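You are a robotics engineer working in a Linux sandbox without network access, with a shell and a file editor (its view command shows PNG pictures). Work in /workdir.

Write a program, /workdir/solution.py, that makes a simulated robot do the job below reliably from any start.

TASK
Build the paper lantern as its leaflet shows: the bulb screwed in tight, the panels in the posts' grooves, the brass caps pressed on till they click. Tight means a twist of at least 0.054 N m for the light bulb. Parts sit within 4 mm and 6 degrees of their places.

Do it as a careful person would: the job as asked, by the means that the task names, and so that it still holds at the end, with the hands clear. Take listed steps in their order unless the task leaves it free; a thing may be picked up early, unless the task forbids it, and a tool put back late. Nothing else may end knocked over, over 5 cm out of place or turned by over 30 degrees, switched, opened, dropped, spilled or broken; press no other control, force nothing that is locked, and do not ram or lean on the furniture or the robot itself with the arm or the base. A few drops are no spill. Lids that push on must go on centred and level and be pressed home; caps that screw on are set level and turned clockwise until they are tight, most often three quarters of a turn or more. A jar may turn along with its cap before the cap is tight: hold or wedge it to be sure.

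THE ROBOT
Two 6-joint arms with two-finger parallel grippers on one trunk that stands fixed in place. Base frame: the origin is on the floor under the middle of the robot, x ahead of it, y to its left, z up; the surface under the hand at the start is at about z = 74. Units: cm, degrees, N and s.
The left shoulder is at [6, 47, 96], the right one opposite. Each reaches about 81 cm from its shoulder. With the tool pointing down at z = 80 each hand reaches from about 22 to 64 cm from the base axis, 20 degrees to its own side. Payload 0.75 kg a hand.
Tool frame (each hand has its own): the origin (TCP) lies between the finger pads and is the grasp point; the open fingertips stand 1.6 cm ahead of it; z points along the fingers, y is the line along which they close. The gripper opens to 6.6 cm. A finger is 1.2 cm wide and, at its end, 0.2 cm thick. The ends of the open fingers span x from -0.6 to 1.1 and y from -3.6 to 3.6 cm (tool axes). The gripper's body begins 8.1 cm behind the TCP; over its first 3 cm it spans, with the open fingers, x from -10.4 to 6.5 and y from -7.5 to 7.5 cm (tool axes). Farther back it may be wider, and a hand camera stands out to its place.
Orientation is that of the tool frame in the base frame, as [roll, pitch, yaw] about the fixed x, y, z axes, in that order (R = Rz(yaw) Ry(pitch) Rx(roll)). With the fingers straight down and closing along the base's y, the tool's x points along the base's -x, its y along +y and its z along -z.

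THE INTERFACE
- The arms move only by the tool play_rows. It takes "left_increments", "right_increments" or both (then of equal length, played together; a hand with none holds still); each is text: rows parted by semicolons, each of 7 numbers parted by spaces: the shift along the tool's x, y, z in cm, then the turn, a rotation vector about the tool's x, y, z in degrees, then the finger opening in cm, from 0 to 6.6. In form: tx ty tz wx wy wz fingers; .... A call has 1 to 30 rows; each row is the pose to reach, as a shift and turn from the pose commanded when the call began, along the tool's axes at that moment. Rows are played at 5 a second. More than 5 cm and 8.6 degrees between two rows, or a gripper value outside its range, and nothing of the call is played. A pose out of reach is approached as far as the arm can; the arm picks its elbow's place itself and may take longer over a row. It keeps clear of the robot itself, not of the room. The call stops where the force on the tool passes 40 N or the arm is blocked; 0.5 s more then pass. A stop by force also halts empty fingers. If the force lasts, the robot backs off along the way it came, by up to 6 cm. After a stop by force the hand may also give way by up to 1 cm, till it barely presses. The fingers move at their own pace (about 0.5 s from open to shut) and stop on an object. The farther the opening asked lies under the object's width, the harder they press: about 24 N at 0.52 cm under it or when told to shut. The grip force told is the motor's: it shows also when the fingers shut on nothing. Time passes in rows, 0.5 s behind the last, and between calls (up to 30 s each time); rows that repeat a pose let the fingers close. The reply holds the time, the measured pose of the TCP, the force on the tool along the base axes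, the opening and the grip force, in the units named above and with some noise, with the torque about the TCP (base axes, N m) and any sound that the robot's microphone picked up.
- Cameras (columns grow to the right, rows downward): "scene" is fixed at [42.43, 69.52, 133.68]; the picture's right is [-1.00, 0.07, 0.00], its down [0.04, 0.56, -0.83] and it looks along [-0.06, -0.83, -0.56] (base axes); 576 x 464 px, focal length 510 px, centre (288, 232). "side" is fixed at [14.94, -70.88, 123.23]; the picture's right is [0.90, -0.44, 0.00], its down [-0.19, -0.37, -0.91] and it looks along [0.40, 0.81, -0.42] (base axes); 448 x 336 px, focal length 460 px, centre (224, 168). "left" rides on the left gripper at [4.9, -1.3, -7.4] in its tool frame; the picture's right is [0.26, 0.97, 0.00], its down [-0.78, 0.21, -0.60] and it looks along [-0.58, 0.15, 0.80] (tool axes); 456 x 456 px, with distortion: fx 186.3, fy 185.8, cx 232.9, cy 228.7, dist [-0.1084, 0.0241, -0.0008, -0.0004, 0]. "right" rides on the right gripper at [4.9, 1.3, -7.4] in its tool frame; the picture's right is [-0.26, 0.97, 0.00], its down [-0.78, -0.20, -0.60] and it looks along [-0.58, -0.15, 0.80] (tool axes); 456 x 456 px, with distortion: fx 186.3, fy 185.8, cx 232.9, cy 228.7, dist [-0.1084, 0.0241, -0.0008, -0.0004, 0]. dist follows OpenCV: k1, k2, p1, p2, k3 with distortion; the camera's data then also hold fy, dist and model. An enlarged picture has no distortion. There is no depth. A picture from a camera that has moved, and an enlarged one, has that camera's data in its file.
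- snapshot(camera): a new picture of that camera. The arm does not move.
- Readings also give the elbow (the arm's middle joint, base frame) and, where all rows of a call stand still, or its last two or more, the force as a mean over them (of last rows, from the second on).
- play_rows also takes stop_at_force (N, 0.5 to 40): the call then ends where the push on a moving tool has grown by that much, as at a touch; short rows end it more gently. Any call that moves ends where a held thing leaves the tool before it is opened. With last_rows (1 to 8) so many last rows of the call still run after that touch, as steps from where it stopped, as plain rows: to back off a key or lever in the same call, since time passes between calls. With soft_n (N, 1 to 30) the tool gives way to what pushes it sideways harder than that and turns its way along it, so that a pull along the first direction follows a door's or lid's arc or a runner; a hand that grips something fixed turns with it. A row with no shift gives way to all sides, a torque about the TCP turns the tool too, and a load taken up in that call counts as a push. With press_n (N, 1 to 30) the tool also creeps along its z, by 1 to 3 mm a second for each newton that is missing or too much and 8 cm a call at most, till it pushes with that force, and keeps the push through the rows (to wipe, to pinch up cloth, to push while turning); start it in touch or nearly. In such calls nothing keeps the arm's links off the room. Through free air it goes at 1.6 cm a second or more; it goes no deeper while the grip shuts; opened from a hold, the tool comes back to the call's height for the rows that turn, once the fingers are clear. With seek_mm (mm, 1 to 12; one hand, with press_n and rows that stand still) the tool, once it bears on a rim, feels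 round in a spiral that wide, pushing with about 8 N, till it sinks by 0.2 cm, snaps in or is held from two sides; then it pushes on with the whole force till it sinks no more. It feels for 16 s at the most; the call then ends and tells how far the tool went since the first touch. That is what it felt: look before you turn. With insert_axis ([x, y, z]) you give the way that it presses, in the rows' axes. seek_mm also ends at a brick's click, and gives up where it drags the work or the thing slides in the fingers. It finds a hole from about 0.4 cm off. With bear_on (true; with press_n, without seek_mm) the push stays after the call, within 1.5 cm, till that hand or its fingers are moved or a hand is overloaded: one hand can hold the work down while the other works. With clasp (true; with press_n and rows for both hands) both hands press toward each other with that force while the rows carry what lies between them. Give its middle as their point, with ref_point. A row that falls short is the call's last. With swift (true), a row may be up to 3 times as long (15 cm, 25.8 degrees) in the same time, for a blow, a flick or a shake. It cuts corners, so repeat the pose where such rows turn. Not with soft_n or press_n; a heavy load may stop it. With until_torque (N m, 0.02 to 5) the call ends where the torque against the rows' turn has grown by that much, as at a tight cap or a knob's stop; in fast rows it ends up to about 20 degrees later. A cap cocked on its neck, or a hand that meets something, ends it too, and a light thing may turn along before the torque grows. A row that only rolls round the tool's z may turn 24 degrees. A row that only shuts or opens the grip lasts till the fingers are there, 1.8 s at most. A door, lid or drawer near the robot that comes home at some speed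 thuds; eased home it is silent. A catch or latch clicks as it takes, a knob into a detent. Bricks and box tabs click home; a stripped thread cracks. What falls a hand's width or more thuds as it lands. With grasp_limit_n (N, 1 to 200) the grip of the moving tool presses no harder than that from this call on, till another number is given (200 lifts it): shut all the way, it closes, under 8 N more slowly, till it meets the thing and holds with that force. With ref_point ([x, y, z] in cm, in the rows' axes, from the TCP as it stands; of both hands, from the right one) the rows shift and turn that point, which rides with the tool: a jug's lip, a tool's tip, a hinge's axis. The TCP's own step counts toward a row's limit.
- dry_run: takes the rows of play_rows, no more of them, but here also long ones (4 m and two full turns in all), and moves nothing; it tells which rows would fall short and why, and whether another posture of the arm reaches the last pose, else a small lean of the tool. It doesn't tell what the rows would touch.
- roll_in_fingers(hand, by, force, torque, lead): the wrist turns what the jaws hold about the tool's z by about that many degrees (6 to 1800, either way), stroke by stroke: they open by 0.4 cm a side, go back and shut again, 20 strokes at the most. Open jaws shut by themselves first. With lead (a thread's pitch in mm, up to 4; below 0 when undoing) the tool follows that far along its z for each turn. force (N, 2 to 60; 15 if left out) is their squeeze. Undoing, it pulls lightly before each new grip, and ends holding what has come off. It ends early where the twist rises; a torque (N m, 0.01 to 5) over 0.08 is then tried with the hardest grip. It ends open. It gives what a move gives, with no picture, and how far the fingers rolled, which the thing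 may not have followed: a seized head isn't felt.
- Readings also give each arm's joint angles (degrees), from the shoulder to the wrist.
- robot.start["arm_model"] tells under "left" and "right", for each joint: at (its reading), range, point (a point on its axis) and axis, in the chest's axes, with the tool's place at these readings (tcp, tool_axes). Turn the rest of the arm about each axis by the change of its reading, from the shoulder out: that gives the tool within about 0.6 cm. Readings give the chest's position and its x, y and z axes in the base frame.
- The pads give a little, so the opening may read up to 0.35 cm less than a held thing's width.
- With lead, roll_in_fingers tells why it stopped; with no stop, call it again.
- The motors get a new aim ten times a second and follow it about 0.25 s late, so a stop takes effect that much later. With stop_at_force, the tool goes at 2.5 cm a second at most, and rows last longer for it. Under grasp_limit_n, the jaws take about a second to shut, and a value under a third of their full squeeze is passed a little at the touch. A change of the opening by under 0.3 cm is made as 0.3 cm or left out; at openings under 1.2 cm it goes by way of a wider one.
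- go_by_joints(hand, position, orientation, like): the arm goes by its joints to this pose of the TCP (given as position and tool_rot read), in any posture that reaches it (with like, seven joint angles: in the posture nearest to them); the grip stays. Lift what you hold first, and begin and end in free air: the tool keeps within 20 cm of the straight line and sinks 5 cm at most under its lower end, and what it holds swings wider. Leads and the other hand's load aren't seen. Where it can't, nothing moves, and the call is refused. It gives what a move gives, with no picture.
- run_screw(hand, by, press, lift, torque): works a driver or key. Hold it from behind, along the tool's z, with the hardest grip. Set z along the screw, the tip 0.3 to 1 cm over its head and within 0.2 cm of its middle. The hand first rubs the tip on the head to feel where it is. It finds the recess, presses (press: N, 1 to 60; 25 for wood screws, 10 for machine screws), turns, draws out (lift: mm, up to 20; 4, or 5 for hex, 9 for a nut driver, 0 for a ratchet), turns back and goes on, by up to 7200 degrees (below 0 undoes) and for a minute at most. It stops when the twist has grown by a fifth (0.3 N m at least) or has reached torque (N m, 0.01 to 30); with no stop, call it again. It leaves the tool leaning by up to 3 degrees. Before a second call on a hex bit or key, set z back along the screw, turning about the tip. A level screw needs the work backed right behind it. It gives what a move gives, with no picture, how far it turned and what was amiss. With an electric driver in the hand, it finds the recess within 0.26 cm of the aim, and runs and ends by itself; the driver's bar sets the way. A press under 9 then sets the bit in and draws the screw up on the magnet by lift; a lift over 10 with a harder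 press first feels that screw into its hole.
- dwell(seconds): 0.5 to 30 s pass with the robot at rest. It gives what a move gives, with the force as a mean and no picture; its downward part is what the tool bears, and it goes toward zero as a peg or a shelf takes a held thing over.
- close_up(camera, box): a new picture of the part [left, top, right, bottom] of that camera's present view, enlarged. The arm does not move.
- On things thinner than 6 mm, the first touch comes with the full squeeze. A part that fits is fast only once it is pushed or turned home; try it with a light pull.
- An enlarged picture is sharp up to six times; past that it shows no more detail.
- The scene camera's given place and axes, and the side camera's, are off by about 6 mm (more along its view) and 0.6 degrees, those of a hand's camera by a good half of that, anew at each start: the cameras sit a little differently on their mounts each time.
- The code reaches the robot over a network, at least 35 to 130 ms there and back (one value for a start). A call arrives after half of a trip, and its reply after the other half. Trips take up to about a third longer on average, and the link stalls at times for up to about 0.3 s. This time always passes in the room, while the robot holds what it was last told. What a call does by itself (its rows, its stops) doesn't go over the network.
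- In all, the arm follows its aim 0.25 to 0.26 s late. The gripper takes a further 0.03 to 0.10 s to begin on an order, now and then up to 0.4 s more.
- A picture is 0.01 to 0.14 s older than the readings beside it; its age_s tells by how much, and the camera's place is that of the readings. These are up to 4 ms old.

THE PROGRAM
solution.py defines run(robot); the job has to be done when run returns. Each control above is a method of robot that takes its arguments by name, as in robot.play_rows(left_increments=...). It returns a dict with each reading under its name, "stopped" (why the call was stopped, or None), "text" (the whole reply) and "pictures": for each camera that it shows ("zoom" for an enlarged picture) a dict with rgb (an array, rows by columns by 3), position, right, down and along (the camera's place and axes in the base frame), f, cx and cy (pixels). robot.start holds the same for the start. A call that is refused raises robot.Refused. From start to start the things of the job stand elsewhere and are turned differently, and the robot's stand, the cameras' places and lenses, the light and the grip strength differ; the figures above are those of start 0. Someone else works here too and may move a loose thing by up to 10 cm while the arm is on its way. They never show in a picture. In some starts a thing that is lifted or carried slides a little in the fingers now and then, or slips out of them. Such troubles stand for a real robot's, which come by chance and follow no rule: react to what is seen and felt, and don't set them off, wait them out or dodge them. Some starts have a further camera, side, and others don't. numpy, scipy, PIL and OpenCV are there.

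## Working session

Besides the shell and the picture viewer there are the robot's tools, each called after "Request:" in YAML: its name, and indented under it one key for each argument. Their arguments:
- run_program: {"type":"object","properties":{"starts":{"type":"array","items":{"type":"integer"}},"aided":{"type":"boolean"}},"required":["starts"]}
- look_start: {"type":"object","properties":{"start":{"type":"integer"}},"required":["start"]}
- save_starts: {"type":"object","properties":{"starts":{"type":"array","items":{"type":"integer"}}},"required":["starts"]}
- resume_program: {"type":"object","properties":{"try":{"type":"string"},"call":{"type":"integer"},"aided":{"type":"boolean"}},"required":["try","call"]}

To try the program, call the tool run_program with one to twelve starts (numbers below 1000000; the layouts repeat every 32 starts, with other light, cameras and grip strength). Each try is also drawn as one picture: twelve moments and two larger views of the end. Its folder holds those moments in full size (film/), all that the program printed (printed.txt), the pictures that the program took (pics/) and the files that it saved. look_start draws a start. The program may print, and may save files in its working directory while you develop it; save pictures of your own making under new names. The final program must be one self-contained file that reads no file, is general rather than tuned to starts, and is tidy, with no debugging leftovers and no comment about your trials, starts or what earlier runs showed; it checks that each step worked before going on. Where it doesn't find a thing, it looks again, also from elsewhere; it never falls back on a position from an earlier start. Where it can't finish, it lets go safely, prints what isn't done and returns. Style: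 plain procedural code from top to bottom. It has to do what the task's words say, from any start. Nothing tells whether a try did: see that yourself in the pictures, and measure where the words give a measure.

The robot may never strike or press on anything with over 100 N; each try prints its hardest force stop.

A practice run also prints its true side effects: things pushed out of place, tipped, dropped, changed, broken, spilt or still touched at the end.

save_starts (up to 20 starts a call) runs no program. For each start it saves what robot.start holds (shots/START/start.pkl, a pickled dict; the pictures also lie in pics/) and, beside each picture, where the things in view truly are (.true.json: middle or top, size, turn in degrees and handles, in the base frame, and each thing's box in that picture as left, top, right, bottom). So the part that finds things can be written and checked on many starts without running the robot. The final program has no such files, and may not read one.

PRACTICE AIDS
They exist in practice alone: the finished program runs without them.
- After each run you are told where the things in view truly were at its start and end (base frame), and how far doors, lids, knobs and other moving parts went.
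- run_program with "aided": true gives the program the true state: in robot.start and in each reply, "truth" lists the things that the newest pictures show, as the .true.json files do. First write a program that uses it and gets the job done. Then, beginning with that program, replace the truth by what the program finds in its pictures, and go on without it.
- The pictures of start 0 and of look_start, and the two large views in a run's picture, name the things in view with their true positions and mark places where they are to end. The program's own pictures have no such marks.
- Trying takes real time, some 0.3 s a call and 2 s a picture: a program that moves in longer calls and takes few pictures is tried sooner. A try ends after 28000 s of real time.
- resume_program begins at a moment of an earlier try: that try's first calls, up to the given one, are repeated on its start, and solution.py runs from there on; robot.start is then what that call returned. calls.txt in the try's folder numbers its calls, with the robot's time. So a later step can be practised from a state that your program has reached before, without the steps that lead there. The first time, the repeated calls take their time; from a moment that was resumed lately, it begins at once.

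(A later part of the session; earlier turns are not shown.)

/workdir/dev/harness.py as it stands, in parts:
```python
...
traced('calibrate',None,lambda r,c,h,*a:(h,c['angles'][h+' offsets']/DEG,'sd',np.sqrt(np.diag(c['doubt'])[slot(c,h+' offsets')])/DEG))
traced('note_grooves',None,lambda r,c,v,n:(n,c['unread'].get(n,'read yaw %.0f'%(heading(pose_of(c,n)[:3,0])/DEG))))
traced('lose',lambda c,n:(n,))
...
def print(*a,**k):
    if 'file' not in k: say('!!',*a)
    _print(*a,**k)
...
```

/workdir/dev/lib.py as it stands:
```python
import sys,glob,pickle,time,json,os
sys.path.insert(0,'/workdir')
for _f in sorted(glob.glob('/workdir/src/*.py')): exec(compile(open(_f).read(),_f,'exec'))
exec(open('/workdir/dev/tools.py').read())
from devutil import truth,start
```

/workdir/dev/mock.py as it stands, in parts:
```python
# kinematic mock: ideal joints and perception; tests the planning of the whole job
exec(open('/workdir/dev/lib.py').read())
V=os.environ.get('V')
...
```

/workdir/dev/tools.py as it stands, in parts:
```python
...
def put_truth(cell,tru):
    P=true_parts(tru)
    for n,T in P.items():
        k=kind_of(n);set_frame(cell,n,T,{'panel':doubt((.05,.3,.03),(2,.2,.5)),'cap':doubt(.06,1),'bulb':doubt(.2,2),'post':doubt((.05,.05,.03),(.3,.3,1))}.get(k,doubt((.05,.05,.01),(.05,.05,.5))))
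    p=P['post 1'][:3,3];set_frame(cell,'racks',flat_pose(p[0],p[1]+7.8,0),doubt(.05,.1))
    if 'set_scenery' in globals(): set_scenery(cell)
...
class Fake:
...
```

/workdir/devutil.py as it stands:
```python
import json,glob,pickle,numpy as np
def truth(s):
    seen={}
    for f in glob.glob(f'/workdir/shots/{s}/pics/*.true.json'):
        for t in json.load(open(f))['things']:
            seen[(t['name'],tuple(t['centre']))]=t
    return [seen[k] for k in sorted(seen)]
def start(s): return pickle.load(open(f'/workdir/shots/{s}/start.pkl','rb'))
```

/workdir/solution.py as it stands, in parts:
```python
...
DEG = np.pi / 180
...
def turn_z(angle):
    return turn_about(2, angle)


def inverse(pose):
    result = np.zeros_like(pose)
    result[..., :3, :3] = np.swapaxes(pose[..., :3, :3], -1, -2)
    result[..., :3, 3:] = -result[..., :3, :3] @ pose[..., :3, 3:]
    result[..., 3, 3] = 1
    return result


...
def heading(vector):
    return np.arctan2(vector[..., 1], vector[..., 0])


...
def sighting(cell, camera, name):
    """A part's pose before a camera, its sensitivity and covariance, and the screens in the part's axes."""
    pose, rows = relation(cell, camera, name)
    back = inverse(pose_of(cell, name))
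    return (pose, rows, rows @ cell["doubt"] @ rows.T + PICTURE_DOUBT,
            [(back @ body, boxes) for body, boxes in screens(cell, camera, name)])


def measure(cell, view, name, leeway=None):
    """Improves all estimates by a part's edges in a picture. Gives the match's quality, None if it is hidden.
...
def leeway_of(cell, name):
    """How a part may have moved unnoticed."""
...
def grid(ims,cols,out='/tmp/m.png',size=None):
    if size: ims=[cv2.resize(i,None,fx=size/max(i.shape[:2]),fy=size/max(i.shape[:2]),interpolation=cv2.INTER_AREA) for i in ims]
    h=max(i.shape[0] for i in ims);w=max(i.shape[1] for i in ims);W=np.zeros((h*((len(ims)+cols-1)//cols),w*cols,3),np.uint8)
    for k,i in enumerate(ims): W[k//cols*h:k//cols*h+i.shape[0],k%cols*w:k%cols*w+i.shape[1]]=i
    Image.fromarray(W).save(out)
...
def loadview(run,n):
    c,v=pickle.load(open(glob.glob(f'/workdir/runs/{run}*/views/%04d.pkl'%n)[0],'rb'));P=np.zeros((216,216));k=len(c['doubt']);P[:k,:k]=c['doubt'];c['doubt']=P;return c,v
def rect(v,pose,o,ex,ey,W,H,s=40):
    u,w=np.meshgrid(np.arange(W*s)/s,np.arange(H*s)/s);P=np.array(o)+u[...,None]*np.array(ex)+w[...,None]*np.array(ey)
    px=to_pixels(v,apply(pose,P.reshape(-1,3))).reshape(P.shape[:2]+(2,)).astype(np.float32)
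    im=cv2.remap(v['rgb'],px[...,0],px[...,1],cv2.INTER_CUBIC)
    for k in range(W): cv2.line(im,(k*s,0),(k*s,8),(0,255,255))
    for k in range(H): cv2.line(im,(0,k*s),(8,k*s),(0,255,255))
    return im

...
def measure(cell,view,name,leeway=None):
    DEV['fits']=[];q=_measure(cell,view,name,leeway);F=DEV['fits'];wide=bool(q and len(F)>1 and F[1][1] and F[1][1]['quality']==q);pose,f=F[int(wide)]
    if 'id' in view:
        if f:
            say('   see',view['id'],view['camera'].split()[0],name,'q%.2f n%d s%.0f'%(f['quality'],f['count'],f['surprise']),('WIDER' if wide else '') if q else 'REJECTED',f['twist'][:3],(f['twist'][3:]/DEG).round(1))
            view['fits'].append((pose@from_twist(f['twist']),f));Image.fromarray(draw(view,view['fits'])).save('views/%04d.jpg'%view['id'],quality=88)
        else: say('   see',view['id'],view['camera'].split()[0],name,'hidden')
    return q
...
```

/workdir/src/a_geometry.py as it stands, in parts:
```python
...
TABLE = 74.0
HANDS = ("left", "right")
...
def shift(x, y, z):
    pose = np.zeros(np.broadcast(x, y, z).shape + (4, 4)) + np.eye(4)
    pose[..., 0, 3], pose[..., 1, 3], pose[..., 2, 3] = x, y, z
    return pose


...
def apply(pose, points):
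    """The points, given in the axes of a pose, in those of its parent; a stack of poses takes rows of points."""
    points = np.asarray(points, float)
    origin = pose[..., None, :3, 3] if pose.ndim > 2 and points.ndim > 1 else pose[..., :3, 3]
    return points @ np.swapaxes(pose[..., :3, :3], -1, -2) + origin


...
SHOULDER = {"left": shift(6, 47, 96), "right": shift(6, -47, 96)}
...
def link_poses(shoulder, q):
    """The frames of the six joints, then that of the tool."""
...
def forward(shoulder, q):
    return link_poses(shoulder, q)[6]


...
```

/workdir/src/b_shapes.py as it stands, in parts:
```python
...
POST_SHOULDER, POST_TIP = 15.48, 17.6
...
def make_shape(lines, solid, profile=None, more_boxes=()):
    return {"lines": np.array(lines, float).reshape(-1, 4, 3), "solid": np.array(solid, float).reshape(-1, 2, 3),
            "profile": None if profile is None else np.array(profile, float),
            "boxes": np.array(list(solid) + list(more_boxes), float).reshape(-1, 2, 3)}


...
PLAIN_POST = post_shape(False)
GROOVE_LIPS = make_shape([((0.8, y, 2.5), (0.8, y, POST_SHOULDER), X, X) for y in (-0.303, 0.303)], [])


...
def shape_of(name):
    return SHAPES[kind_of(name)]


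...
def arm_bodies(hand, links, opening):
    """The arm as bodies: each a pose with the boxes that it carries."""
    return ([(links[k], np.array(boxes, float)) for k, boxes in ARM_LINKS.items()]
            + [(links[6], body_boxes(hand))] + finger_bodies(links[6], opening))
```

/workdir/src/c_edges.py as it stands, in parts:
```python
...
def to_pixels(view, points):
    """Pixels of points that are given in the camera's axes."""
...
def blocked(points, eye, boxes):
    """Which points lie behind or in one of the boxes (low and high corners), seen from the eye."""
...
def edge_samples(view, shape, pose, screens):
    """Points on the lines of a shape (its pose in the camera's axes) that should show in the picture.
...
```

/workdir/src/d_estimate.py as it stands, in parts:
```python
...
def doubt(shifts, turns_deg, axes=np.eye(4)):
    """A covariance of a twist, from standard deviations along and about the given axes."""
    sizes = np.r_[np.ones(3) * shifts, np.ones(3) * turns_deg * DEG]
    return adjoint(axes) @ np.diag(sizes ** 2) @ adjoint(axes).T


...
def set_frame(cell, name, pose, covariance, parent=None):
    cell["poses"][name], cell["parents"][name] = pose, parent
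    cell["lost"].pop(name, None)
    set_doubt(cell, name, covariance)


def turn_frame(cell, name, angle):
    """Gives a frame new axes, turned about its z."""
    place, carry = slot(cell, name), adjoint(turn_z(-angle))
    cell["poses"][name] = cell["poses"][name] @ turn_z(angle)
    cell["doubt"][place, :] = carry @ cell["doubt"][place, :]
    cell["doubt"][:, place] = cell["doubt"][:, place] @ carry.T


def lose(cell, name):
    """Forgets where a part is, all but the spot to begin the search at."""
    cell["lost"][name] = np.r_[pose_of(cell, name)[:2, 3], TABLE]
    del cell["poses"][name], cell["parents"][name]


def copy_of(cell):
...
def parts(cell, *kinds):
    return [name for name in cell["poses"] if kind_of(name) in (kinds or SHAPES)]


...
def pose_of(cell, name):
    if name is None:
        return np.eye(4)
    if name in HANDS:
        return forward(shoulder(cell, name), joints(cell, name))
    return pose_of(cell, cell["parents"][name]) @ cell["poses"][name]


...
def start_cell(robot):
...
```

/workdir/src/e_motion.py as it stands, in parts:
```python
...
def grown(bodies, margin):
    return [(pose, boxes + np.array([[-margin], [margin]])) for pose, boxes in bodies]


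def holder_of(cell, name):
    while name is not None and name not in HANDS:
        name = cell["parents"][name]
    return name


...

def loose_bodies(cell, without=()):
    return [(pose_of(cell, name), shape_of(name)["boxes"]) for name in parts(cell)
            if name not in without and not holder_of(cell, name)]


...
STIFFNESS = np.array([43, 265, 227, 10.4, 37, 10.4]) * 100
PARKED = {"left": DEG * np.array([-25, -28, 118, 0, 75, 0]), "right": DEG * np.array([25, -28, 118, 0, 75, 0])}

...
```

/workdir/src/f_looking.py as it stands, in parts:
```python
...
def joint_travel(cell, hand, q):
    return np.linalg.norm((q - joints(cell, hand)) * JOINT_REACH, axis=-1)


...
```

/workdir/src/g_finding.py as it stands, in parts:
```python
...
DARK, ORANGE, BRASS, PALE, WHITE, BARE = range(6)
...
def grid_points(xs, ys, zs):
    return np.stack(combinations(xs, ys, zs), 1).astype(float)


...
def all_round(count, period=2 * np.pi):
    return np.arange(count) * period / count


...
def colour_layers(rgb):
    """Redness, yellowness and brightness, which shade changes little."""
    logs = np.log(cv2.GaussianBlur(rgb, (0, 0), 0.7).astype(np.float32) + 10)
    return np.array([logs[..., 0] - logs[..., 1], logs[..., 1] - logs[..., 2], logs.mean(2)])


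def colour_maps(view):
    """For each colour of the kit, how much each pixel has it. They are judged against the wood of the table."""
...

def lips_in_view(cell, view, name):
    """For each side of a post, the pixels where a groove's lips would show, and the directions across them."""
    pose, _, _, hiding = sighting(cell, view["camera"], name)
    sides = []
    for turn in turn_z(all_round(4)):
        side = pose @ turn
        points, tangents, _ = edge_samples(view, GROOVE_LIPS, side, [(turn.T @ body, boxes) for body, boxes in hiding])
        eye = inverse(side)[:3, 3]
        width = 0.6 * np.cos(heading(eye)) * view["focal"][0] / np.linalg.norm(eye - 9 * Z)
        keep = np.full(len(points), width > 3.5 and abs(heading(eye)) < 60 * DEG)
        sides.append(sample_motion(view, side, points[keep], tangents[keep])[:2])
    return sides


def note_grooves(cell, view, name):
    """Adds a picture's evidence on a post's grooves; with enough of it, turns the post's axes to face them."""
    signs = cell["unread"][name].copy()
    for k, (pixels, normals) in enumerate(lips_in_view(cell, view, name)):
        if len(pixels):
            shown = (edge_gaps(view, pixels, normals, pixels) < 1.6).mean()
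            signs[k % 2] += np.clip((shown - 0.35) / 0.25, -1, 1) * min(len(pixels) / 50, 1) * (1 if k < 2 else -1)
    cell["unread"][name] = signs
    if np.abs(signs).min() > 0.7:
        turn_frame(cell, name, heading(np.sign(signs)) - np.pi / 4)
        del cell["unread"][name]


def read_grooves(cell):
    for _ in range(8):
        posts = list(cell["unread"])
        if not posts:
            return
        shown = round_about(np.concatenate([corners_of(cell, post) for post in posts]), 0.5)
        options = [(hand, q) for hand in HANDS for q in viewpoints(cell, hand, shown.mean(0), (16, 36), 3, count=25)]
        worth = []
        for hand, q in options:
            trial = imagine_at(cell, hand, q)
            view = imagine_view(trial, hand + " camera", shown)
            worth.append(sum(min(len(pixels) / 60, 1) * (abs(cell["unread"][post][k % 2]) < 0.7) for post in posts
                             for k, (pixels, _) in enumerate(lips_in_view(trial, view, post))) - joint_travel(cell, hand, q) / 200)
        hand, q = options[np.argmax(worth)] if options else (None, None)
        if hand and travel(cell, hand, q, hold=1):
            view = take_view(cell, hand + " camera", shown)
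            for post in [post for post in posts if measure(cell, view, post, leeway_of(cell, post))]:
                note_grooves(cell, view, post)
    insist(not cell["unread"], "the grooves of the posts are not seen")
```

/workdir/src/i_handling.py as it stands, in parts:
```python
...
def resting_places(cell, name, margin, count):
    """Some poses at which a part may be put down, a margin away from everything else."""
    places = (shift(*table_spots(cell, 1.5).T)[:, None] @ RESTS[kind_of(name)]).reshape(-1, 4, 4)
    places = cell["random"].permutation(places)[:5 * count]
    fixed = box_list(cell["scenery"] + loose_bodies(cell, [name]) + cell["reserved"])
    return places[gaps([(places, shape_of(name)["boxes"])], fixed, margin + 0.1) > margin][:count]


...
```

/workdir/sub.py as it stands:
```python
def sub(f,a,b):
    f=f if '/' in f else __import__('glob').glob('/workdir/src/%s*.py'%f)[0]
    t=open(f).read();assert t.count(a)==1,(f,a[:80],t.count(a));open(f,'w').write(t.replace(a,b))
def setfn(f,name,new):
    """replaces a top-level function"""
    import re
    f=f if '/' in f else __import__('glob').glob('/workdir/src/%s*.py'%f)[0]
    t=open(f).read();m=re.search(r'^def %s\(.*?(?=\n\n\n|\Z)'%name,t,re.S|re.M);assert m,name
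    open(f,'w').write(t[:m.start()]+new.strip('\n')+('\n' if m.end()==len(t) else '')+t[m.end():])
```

View /tmp/m.png

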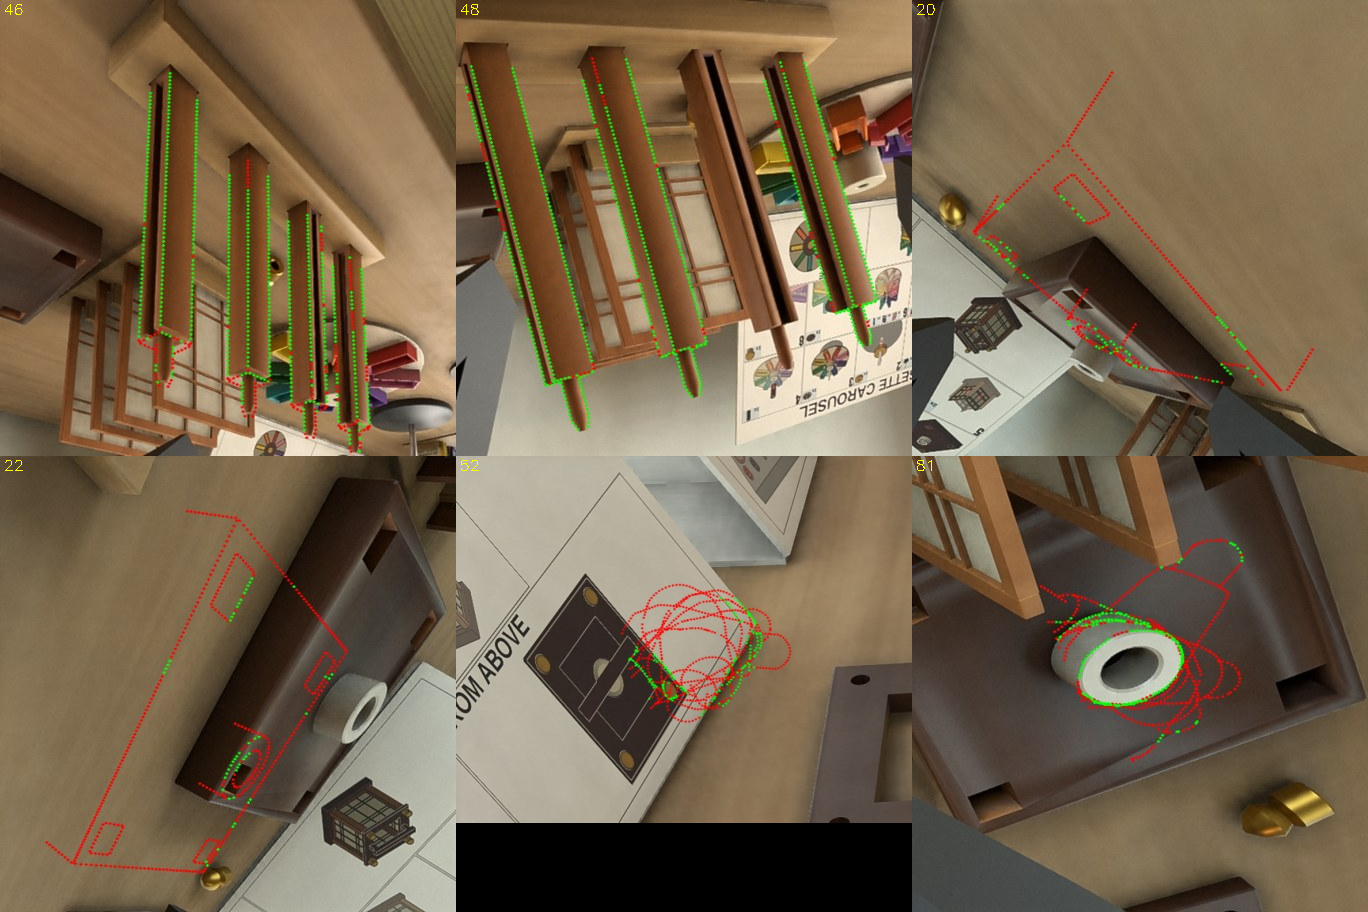

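```bash
cd /workdir && ls -l --time-style=full-iso runs/023_start*/log.txt runs/023_start*/views/0005.jpg runs/023_start*/solution.py; cat > /tmp/g1.py <<'E'
exec(open('/workdir/dev/lib.py').read())
ims=[]
for run,ns in (('023_start0',(46,48)),('023_start1',(46,48)),('023_start13',(48,50)),('023_start5',(51,53))):
  for n in ns:
    c,v=loadview(run,n);row=[]
    for p in list(c['unread']):
        q=measure(c,v,p,leeway_of(c,p))
        pose,_,_,hiding=sighting(c,v['camera'],p)
        for k in range(4):
            side=pose@turn_z(k*np.pi/2);eye=inverse(side)[:3,3]
            if abs(heading(eye))<70*DEG:
                im=rect(v,side,(0.8,-1.2,15.5),(0,1,0),(0,0,-1),3,13,14)[:,:34].copy();cv2.putText(im,p[-1]+'%d'%k,(0,22),0,.45,(0,255,255),1);cv2.putText(im,'%d'%(heading(eye)/DEG),(0,170),0,.4,(0,255,255),1)
                row.append(np.pad(im,((0,4),(0,6),(0,0))))
    ims.append(np.concatenate(row,1))
grid(ims,4)
E
OMP_NUM_THREADS=1 python3 /tmp/g1.py
```

```text
-rw-r--r-- 1 agent agent  16860 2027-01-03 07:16:30.964273802 +0000 runs/023_start0/log.txt
-rw-r--r-- 1 agent agent 124188 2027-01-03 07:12:46.933142989 +0000 runs/023_start0/solution.py
-rw-r--r-- 1 agent agent  57448 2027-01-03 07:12:56.129785924 +0000 runs/023_start0/views/0005.jpg
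-rw-r--r-- 1 agent agent   8484 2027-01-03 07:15:45.564796070 +0000 runs/023_start1/log.txt
-rw-r--r-- 1 agent agent 124188 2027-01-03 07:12:46.528751482 +0000 runs/023_start1/solution.py
-rw-r--r-- 1 agent agent  70949 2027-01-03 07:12:55.425618814 +0000 runs/023_start1/views/0005.jpg
-rw-r--r-- 1 agent agent   7867 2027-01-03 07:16:11.696052392 +0000 runs/023_start13/log.txt
-rw-r--r-- 1 agent agent 124188 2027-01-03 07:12:45.846598763 +0000 runs/023_start13/solution.py
-rw-r--r-- 1 agent agent  65732 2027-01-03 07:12:55.441676268 +0000 runs/023_start13/views/0005.jpg
-rw-r--r-- 1 agent agent  11751 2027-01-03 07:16:47.035550607 +0000 runs/023_start5/log.txt
-rw-r--r-- 1 agent agent 124188 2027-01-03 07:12:46.553227232 +0000 runs/023_start5/solution.py
-rw-r--r-- 1 agent agent  59390 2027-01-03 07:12:55.004751102 +0000 runs/023_start5/views/0005.jpg
```

View /tmp/m.png

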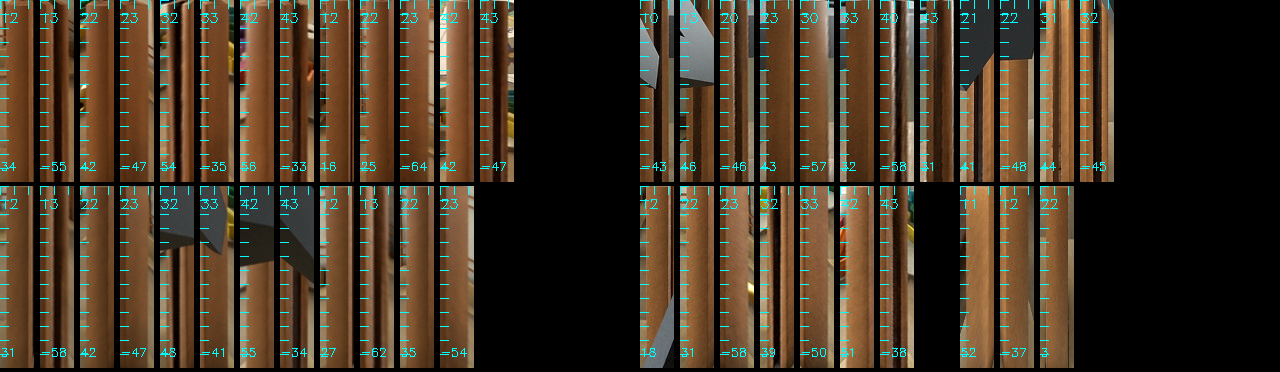

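```bash
cd /workdir && cat > /tmp/g2.py <<'E'
exec(open('/workdir/dev/lib.py').read())
ims=[]
for run,ns in (('023_start0',(51,60,76)),('023_start5',(56,61,69))):
  for n in ns:
    c,v=loadview(run,n);m=colour_maps(v)
    ims.append(v['rgb']);
  for n in ns:
    c,v=loadview(run,n);m=colour_maps(v)
    ims.append((np.dstack([np.maximum(m[BRASS],m[WHITE]),np.maximum(m[BRASS],m[WHITE]),np.maximum(m[DARK],m[WHITE])])*255).astype(np.uint8))
grid(ims,3,size=460)
E
OMP_NUM_THREADS=1 python3 /tmp/g2.py
```

```text
(no output)
```

View /tmp/m.png

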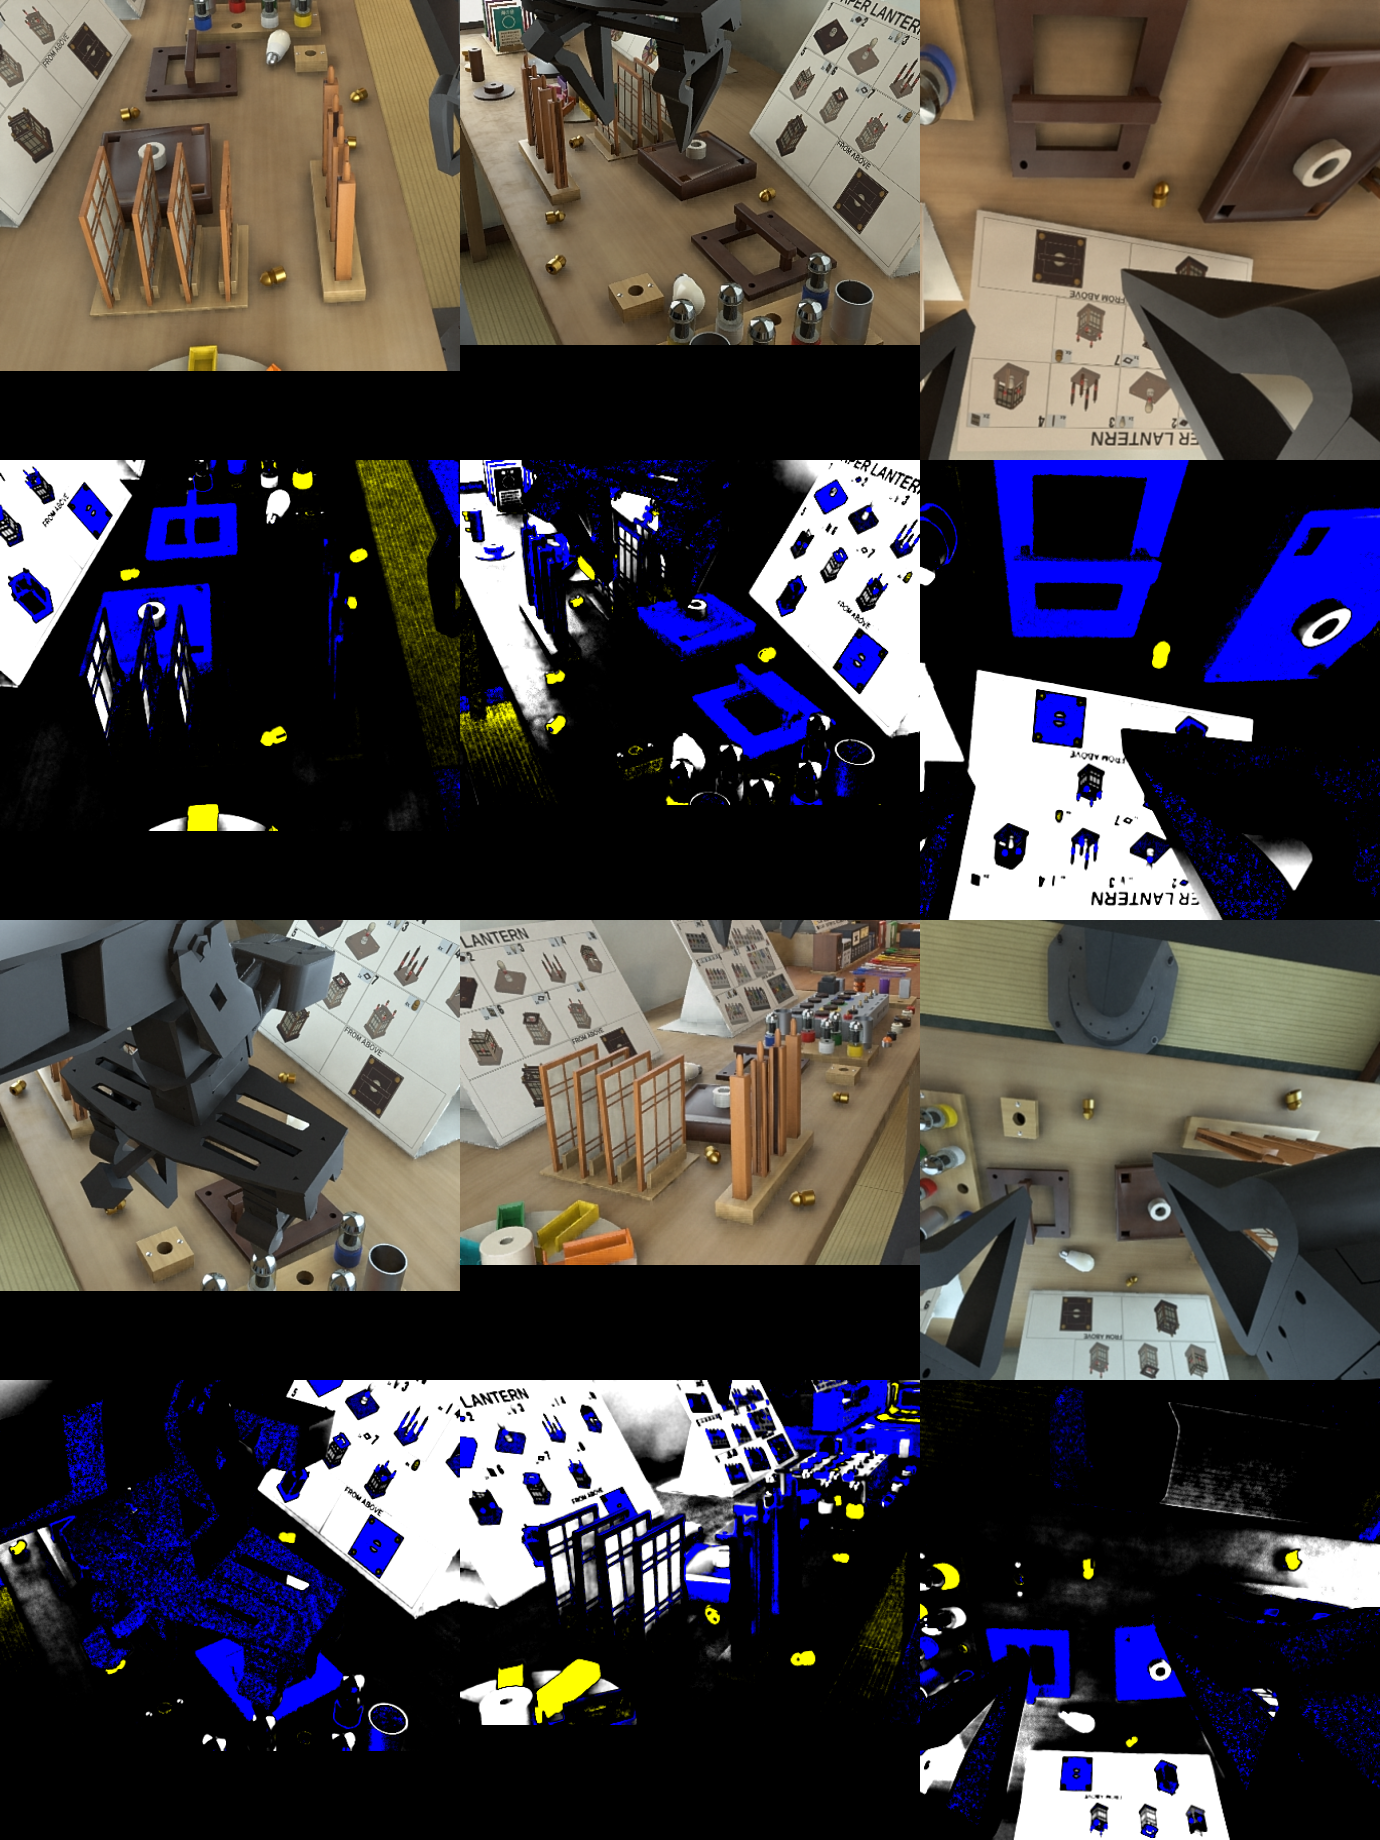

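```bash
cd /workdir && cat > /tmp/g3.py <<'E'
exec(open('/workdir/dev/lib.py').read())
cells=[]
for s in range(16):
    c=start_cell(Fake(start(s)));put_truth(c,truth(s));cells.append(c)
    print(s,{k.split()[0]:(pose_of(c,k)[:3,3].round().tolist(),round(c['lenses'][k]['focal'][0])) for k in c['lenses'] if k.split()[0] not in HANDS})
for q in ([25,-28,118,0,75,0],[60,-28,118,0,75,0],[25,-45,105,0,100,0],[45,-45,105,0,100,0],[65,-45,105,0,100,0],[45,-55,115,0,105,0],[45,-40,90,0,110,0]):
    q=np.array(q)*DEG;out=[]
    for c in cells:
        pts=apply(pose_of(c,'racks'),grid_points(np.arange(-8,33,2),np.arange(-42,14,2),[2]))
        for cam in c['lenses']:
            if cam.split()[0] in HANDS: continue
            eye=pose_of(c,cam)[:3,3];b=np.zeros(len(pts),bool)
            for h in HANDS:
                for body,boxes in grown(arm_bodies(h,link_poses(SHOULDER[h],q*(-1 if h=='left' else 1,1,1,1,1,1)),6.6),1.5):
                    b|=blocked(apply(inverse(body),pts),apply(inverse(body),eye),boxes)
            out.append(b.mean())
    print((q/DEG),forward(SHOULDER['right'],q)[:3,3],'mean %.2f'%np.mean(out),np.sort(out)[::-1][:8])
E
OMP_NUM_THREADS=1 python3 /tmp/g3.py; python3 - <<'E'
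from devutil import *
print(start(0)['arm_model']['right'])
E
```

```text
0 {'scene': ([42.0, 70.0, 134.0], 510), 'side': ([15.0, -71.0, 123.0], 460)}
1 {'scene': ([19.0, -111.0, 165.0], 637), 'side': ([9.0, -96.0, 107.0], 404)}
2 {'scene': ([29.0, 97.0, 159.0], 637), 'side': ([4.0, -68.0, 117.0], 397)}
3 {'scene': ([81.0, 20.0, 159.0], 547), 'side': ([8.0, -79.0, 119.0], 462)}
4 {'scene': ([15.0, 61.0, 142.0], 618), 'side': ([22.0, -110.0, 121.0], 462)}
5 {'scene': ([16.0, -60.0, 135.0], 637), 'side': ([12.0, 79.0, 110.0], 416)}
6 {'scene': ([20.0, -55.0, 143.0], 489), 'side': ([-29.0, -39.0, 110.0], 379)}
7 {'scene': ([82.0, -23.0, 159.0], 429), 'side': ([19.0, 67.0, 122.0], 386)}
8 {'scene': ([70.0, -78.0, 145.0], 516), 'side': ([9.0, -88.0, 115.0], 398)}
9 {'scene': ([32.0, 39.0, 154.0], 494), 'side': ([17.0, -90.0, 112.0], 428)}
10 {'scene': ([22.0, -59.0, 150.0], 513), 'side': ([-16.0, -141.0, 143.0], 462)}
11 {'scene': ([65.0, 48.0, 162.0], 498), 'side': ([-5.0, -102.0, 142.0], 462)}
12 {'scene': ([24.0, 62.0, 141.0], 612), 'side': ([12.0, -115.0, 134.0], 462)}
13 {'scene': ([-44.0, -52.0, 216.0], 637), 'side': ([-24.0, -46.0, 117.0], 431)}
14 {'scene': ([32.0, -73.0, 134.0], 544), 'side': ([4.0, 76.0, 123.0], 438)}
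15 {'scene': ([75.0, -50.0, 145.0], 485), 'side': ([-1.0, -106.0, 128.0], 462)}
[ 25. -28. 118.   0.  75.   0.] [ 29.88 -35.87 105.99] mean 0.20 [0.94 0.92 0.9  0.87 0.83 0.4  0.29 0.29]
[ 60. -28. 118.   0.  75.   0.] [ 19.17 -24.19 105.99] mean 0.04 [0.35 0.21 0.21 0.15 0.14 0.14 0.08 0.04]
[ 25. -45. 105.   0. 100.   0.] [ 20.33 -40.32 117.65] mean 0.08 [0.73 0.73 0.57 0.4  0.16 0.06 0.02 0.  ]
[ 45. -45. 105.   0. 100.   0.] [ 17.18 -35.82 117.65] mean 0.03 [0.32 0.23 0.18 0.14 0.08 0.05 0.05 0.  ]
[ 65. -45. 105.   0. 100.   0.] [ 12.68 -32.67 117.65] mean 0.01 [0.27 0.07 0.05 0.   0.   0.   0.   0.  ]
[ 45. -55. 115.   0. 105.   0.] [ 13.07 -39.93 113.79] mean 0.02 [0.17 0.16 0.09 0.04 0.03 0.02 0.01 0.  ]
[ 45. -40.  90.   0. 110.   0.] [ 16.67 -36.33 123.32] mean 0.02 [0.19 0.17 0.14 0.08 0.08 0.05 0.   0.  ]
{'at': [54.73, 29.07, 0.0, 63.57, -0.06, 88.33, 54.55], 'range': [[-175.0, 175.0], [-104.0, 70.0], [0.0, 0.0], [2.0, 178.0], [-175.0, 175.0], [-105.0, 126.0], [-175.0, 175.0]], 'point': [[6.0, -47.0, -4.8], [6.0, -47.0, 0.0], [6.0, -47.0, 0.0], [17.42, -30.85, 23.33], [28.96, -14.54, 22.41], [34.73, -6.38, 21.94], [34.64, -6.54, 11.47]], 'axis': [[0.0, 0.0, 1.0], [-0.8164, 0.5775, 0.0], [0.0, 0.0, 0.0], [-0.8164, 0.5775, 0.0], [0.5768, 0.8156, -0.0461], [-0.8164, 0.5774, -0.0011], [-0.0089, -0.0146, -0.9999]], 'slides': [False, False, False, False, False, False, False], 'tcp': [34.56, -6.67, 1.97], 'tool_axes': [[-1.0, -0.0023, 0.0081], [-0.0025, 0.9999, -0.0145], [-0.0081, -0.0145, -0.9999]]}
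```

```bash
cd /workdir && cat sub.py && cat > /tmp/ed1.py <<'E'
import sys;sys.path.insert(0,'/workdir')
from sub import *
sub('e_','''PARKED = {"left": DEG * np.array([-25, -28, 118, 0, 75, 0]), "right": DEG * np.array([25, -28, 118, 0, 75, 0])}''',
 '''PARKED = {"left": DEG * np.array([-55, -45, 105, 0, 100, 0]), "right": DEG * np.array([55, -45, 105, 0, 100, 0])}''')
setfn('d_','lose','''def lose(cell, name):
    """Notes that a part has to be sought. One that has left a hand is put out of the way, under that spot."""
    if cell["parents"][name] in HANDS:
        set_frame(cell, name, shift(*pose_of(cell, name)[:2, 3], 0), doubt(1, 1))
    cell["lost"][name] = np.r_[pose_of(cell, name)[:2, 3], TABLE]
''')
setfn('e_','loose_bodies','''def loose_bodies(cell, without=()):
    return [(pose_of(cell, name), shape_of(name)["boxes"]) for name in parts(cell)
            if name not in without and cell["parents"][name] not in cell["lost"] and not holder_of(cell, name)]
''')
sub('b_','''GROOVE_LIPS = make_shape([((0.8, y, 2.5), (0.8, y, POST_SHOULDER), X, X) for y in (-0.303, 0.303)], [])
''','''GROOVE_LINE = make_shape([((0.8, 0, 2.5), (0.8, 0, POST_SHOULDER - 0.3), X, X)], [])
''')
setfn('g_','lips_in_view','''def sides_in_view(cell, view, name):
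    """For each side of a post, rows of three pixels: on its middle line and on the strips beside a groove there."""
    pose, _, _, hiding = sighting(cell, view["camera"], name)
    sides = []
    for turn in turn_z(all_round(4)):
        side = pose @ turn
        points = edge_samples(view, GROOVE_LINE, side, [(turn.T @ body, boxes) for body, boxes in grown(hiding, 0.4)])[0]
        eye = inverse(side)[:3, 3]
        width = 0.6 * np.cos(heading(eye)) * view["focal"][0] / np.linalg.norm(eye - 9 * Z)
        points = points[np.full(len(points), width > 4 and abs(heading(eye)) < 55 * DEG)]
        sides.append(to_pixels(view, apply(side, points[:, None] + np.outer((0, -0.55, 0.55), Y))))
    return sides
''')
setfn('g_','note_grooves','''def note_grooves(cell, view, name):
    """Adds a picture's evidence on a post's grooves; with enough of it, turns the post's axes to face them."""
    signs, layers = cell["unread"][name].copy(), colour_layers(view["rgb"])
    for k, pixels in enumerate(sides_in_view(cell, view, name)):
        if len(pixels):
            columns, rows = np.clip(pixels + 0.5, 0, view["size"] - 1).astype(int).T
            colours = layers[:, rows, columns]
            contrast = np.median(np.linalg.norm(colours[:, 1:] - colours[:, :1], axis=0).min(0))
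            signs[k % 2] += np.clip((contrast - 0.2) / 0.15, -1, 1) * min(len(pixels) / 25, 1) * (1 if k < 2 else -1)
    cell["unread"][name] = signs
    if np.abs(signs).min() > 0.7:
        turn_frame(cell, name, heading(np.sign(signs)) - np.pi / 4)
        del cell["unread"][name]
''')
sub('g_','''worth.append(sum(min(len(pixels) / 60, 1) * (abs(cell["unread"][post][k % 2]) < 0.7) for post in posts
                             for k, (pixels, _) in enumerate(lips_in_view(trial, view, post))) - joint_travel(cell, hand, q) / 200)''',
'''news = [min(len(pixels) / 30, 1) for post in posts for k, pixels in enumerate(sides_in_view(trial, view, post))
                    if abs(cell["unread"][post][k % 2]) <= 0.7]
            worth.append(sum(news) - joint_travel(cell, hand, q) / 200)''')
E
python3 /tmp/ed1.py; cat > /tmp/g1.py <<'E'
exec(open('/workdir/dev/lib.py').read())
TR={'post 1':-90,'post 2':0,'post 3':90,'post 4':-90}
for run,ns in (('023_start0',(46,48)),('023_start1',(46,48)),('023_start13',(48,50)),('023_start5',(51,53))):
  for n in ns:
    c,v=loadview(run,n);out=[];layers=colour_layers(v['rgb'])
    for p in list(c['unread']):
        q=measure(c,v,p,leeway_of(c,p))
        for k,pixels in enumerate(sides_in_view(c,v,p)):
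            if len(pixels):
                columns, rows = np.clip(pixels + 0.5, 0, v["size"] - 1).astype(int).T
                colours = layers[:, rows, columns]
                contrast = np.median(np.linalg.norm(colours[:, 1:] - colours[:, :1], axis=0).min(0))
                out.append('%s%.2f/%d'%('G' if (k*90-TR[p])%360 in(0,90) else 'p',contrast,len(pixels)))
    print(run,n,*sorted(out))
E
OMP_NUM_THREADS=1 python3 /tmp/g1.py
```

```text
def sub(f,a,b):
    f=f if '/' in f else __import__('glob').glob('/workdir/src/%s*.py'%f)[0]
    t=open(f).read();assert t.count(a)==1,(f,a[:80],t.count(a));open(f,'w').write(t.replace(a,b))
def setfn(f,name,new):
    """replaces a top-level function"""
    import re
    f=f if '/' in f else __import__('glob').glob('/workdir/src/%s*.py'%f)[0]
    t=open(f).read();m=re.search(r'^def %s\(.*?(?=\n\n\n|\Z)'%name,t,re.S|re.M);assert m,name
    open(f,'w').write(t[:m.start()]+new.strip('\n')+('\n' if m.end()==len(t) else '')+t[m.end():])
023_start0 46 G0.79/40 G1.94/44 p0.03/45 p0.05/51 p0.16/58 p0.23/50
023_start0 48 G1.15/60 p0.17/78 p0.26/72 p0.28/60
023_start1 46 G0.40/43 G0.61/22 G0.79/56 G1.48/22 p0.04/49 p0.05/57
023_start1 48 G0.84/47 G1.30/39 G1.43/21 p0.10/26
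023_start13 48 G0.82/10 G1.80/23 p0.04/23 p0.06/58 p0.14/60 p0.21/58
023_start13 50 p0.07/63 p0.16/67 p0.24/64
023_start5 51 G1.12/44 G1.90/45 p0.06/45 p0.15/15 p0.18/44 p0.19/47
023_start5 53 p0.04/40 p0.08/39 p0.13/34
```

```bash
cd /workdir && sed -i 's/contrast = np.median.*/red=np.log(cv2.GaussianBlur(v["rgb"],(0,0),.7)[rows,columns,0]+10.);contrast=np.median((red[1:]-red[:1]).min(0))/' /tmp/g1.py && OMP_NUM_THREADS=1 python3 /tmp/g1.py
```

```text
023_start0 46 G0.78/40 G1.71/44 p-0.01/51 p-0.16/58 p-0.19/50 p0.01/45
023_start0 48 G1.04/60 p-0.16/78 p-0.20/60 p-0.22/72
023_start1 46 G0.48/43 G0.67/22 G0.75/56 G1.52/22 p-0.02/57 p0.02/49
023_start1 48 G0.77/47 G1.41/39 G1.47/21 p-0.14/26
023_start13 48 G0.85/10 G1.81/23 p-0.05/58 p-0.17/60 p-0.20/58 p0.03/23
023_start13 50 p-0.06/63 p-0.17/67 p-0.22/64
023_start5 51 G1.01/44 G1.88/45 p-0.19/15 p-0.20/44 p-0.22/47 p0.00/45
023_start5 53 p-0.11/39 p-0.16/34 p0.01/40
```

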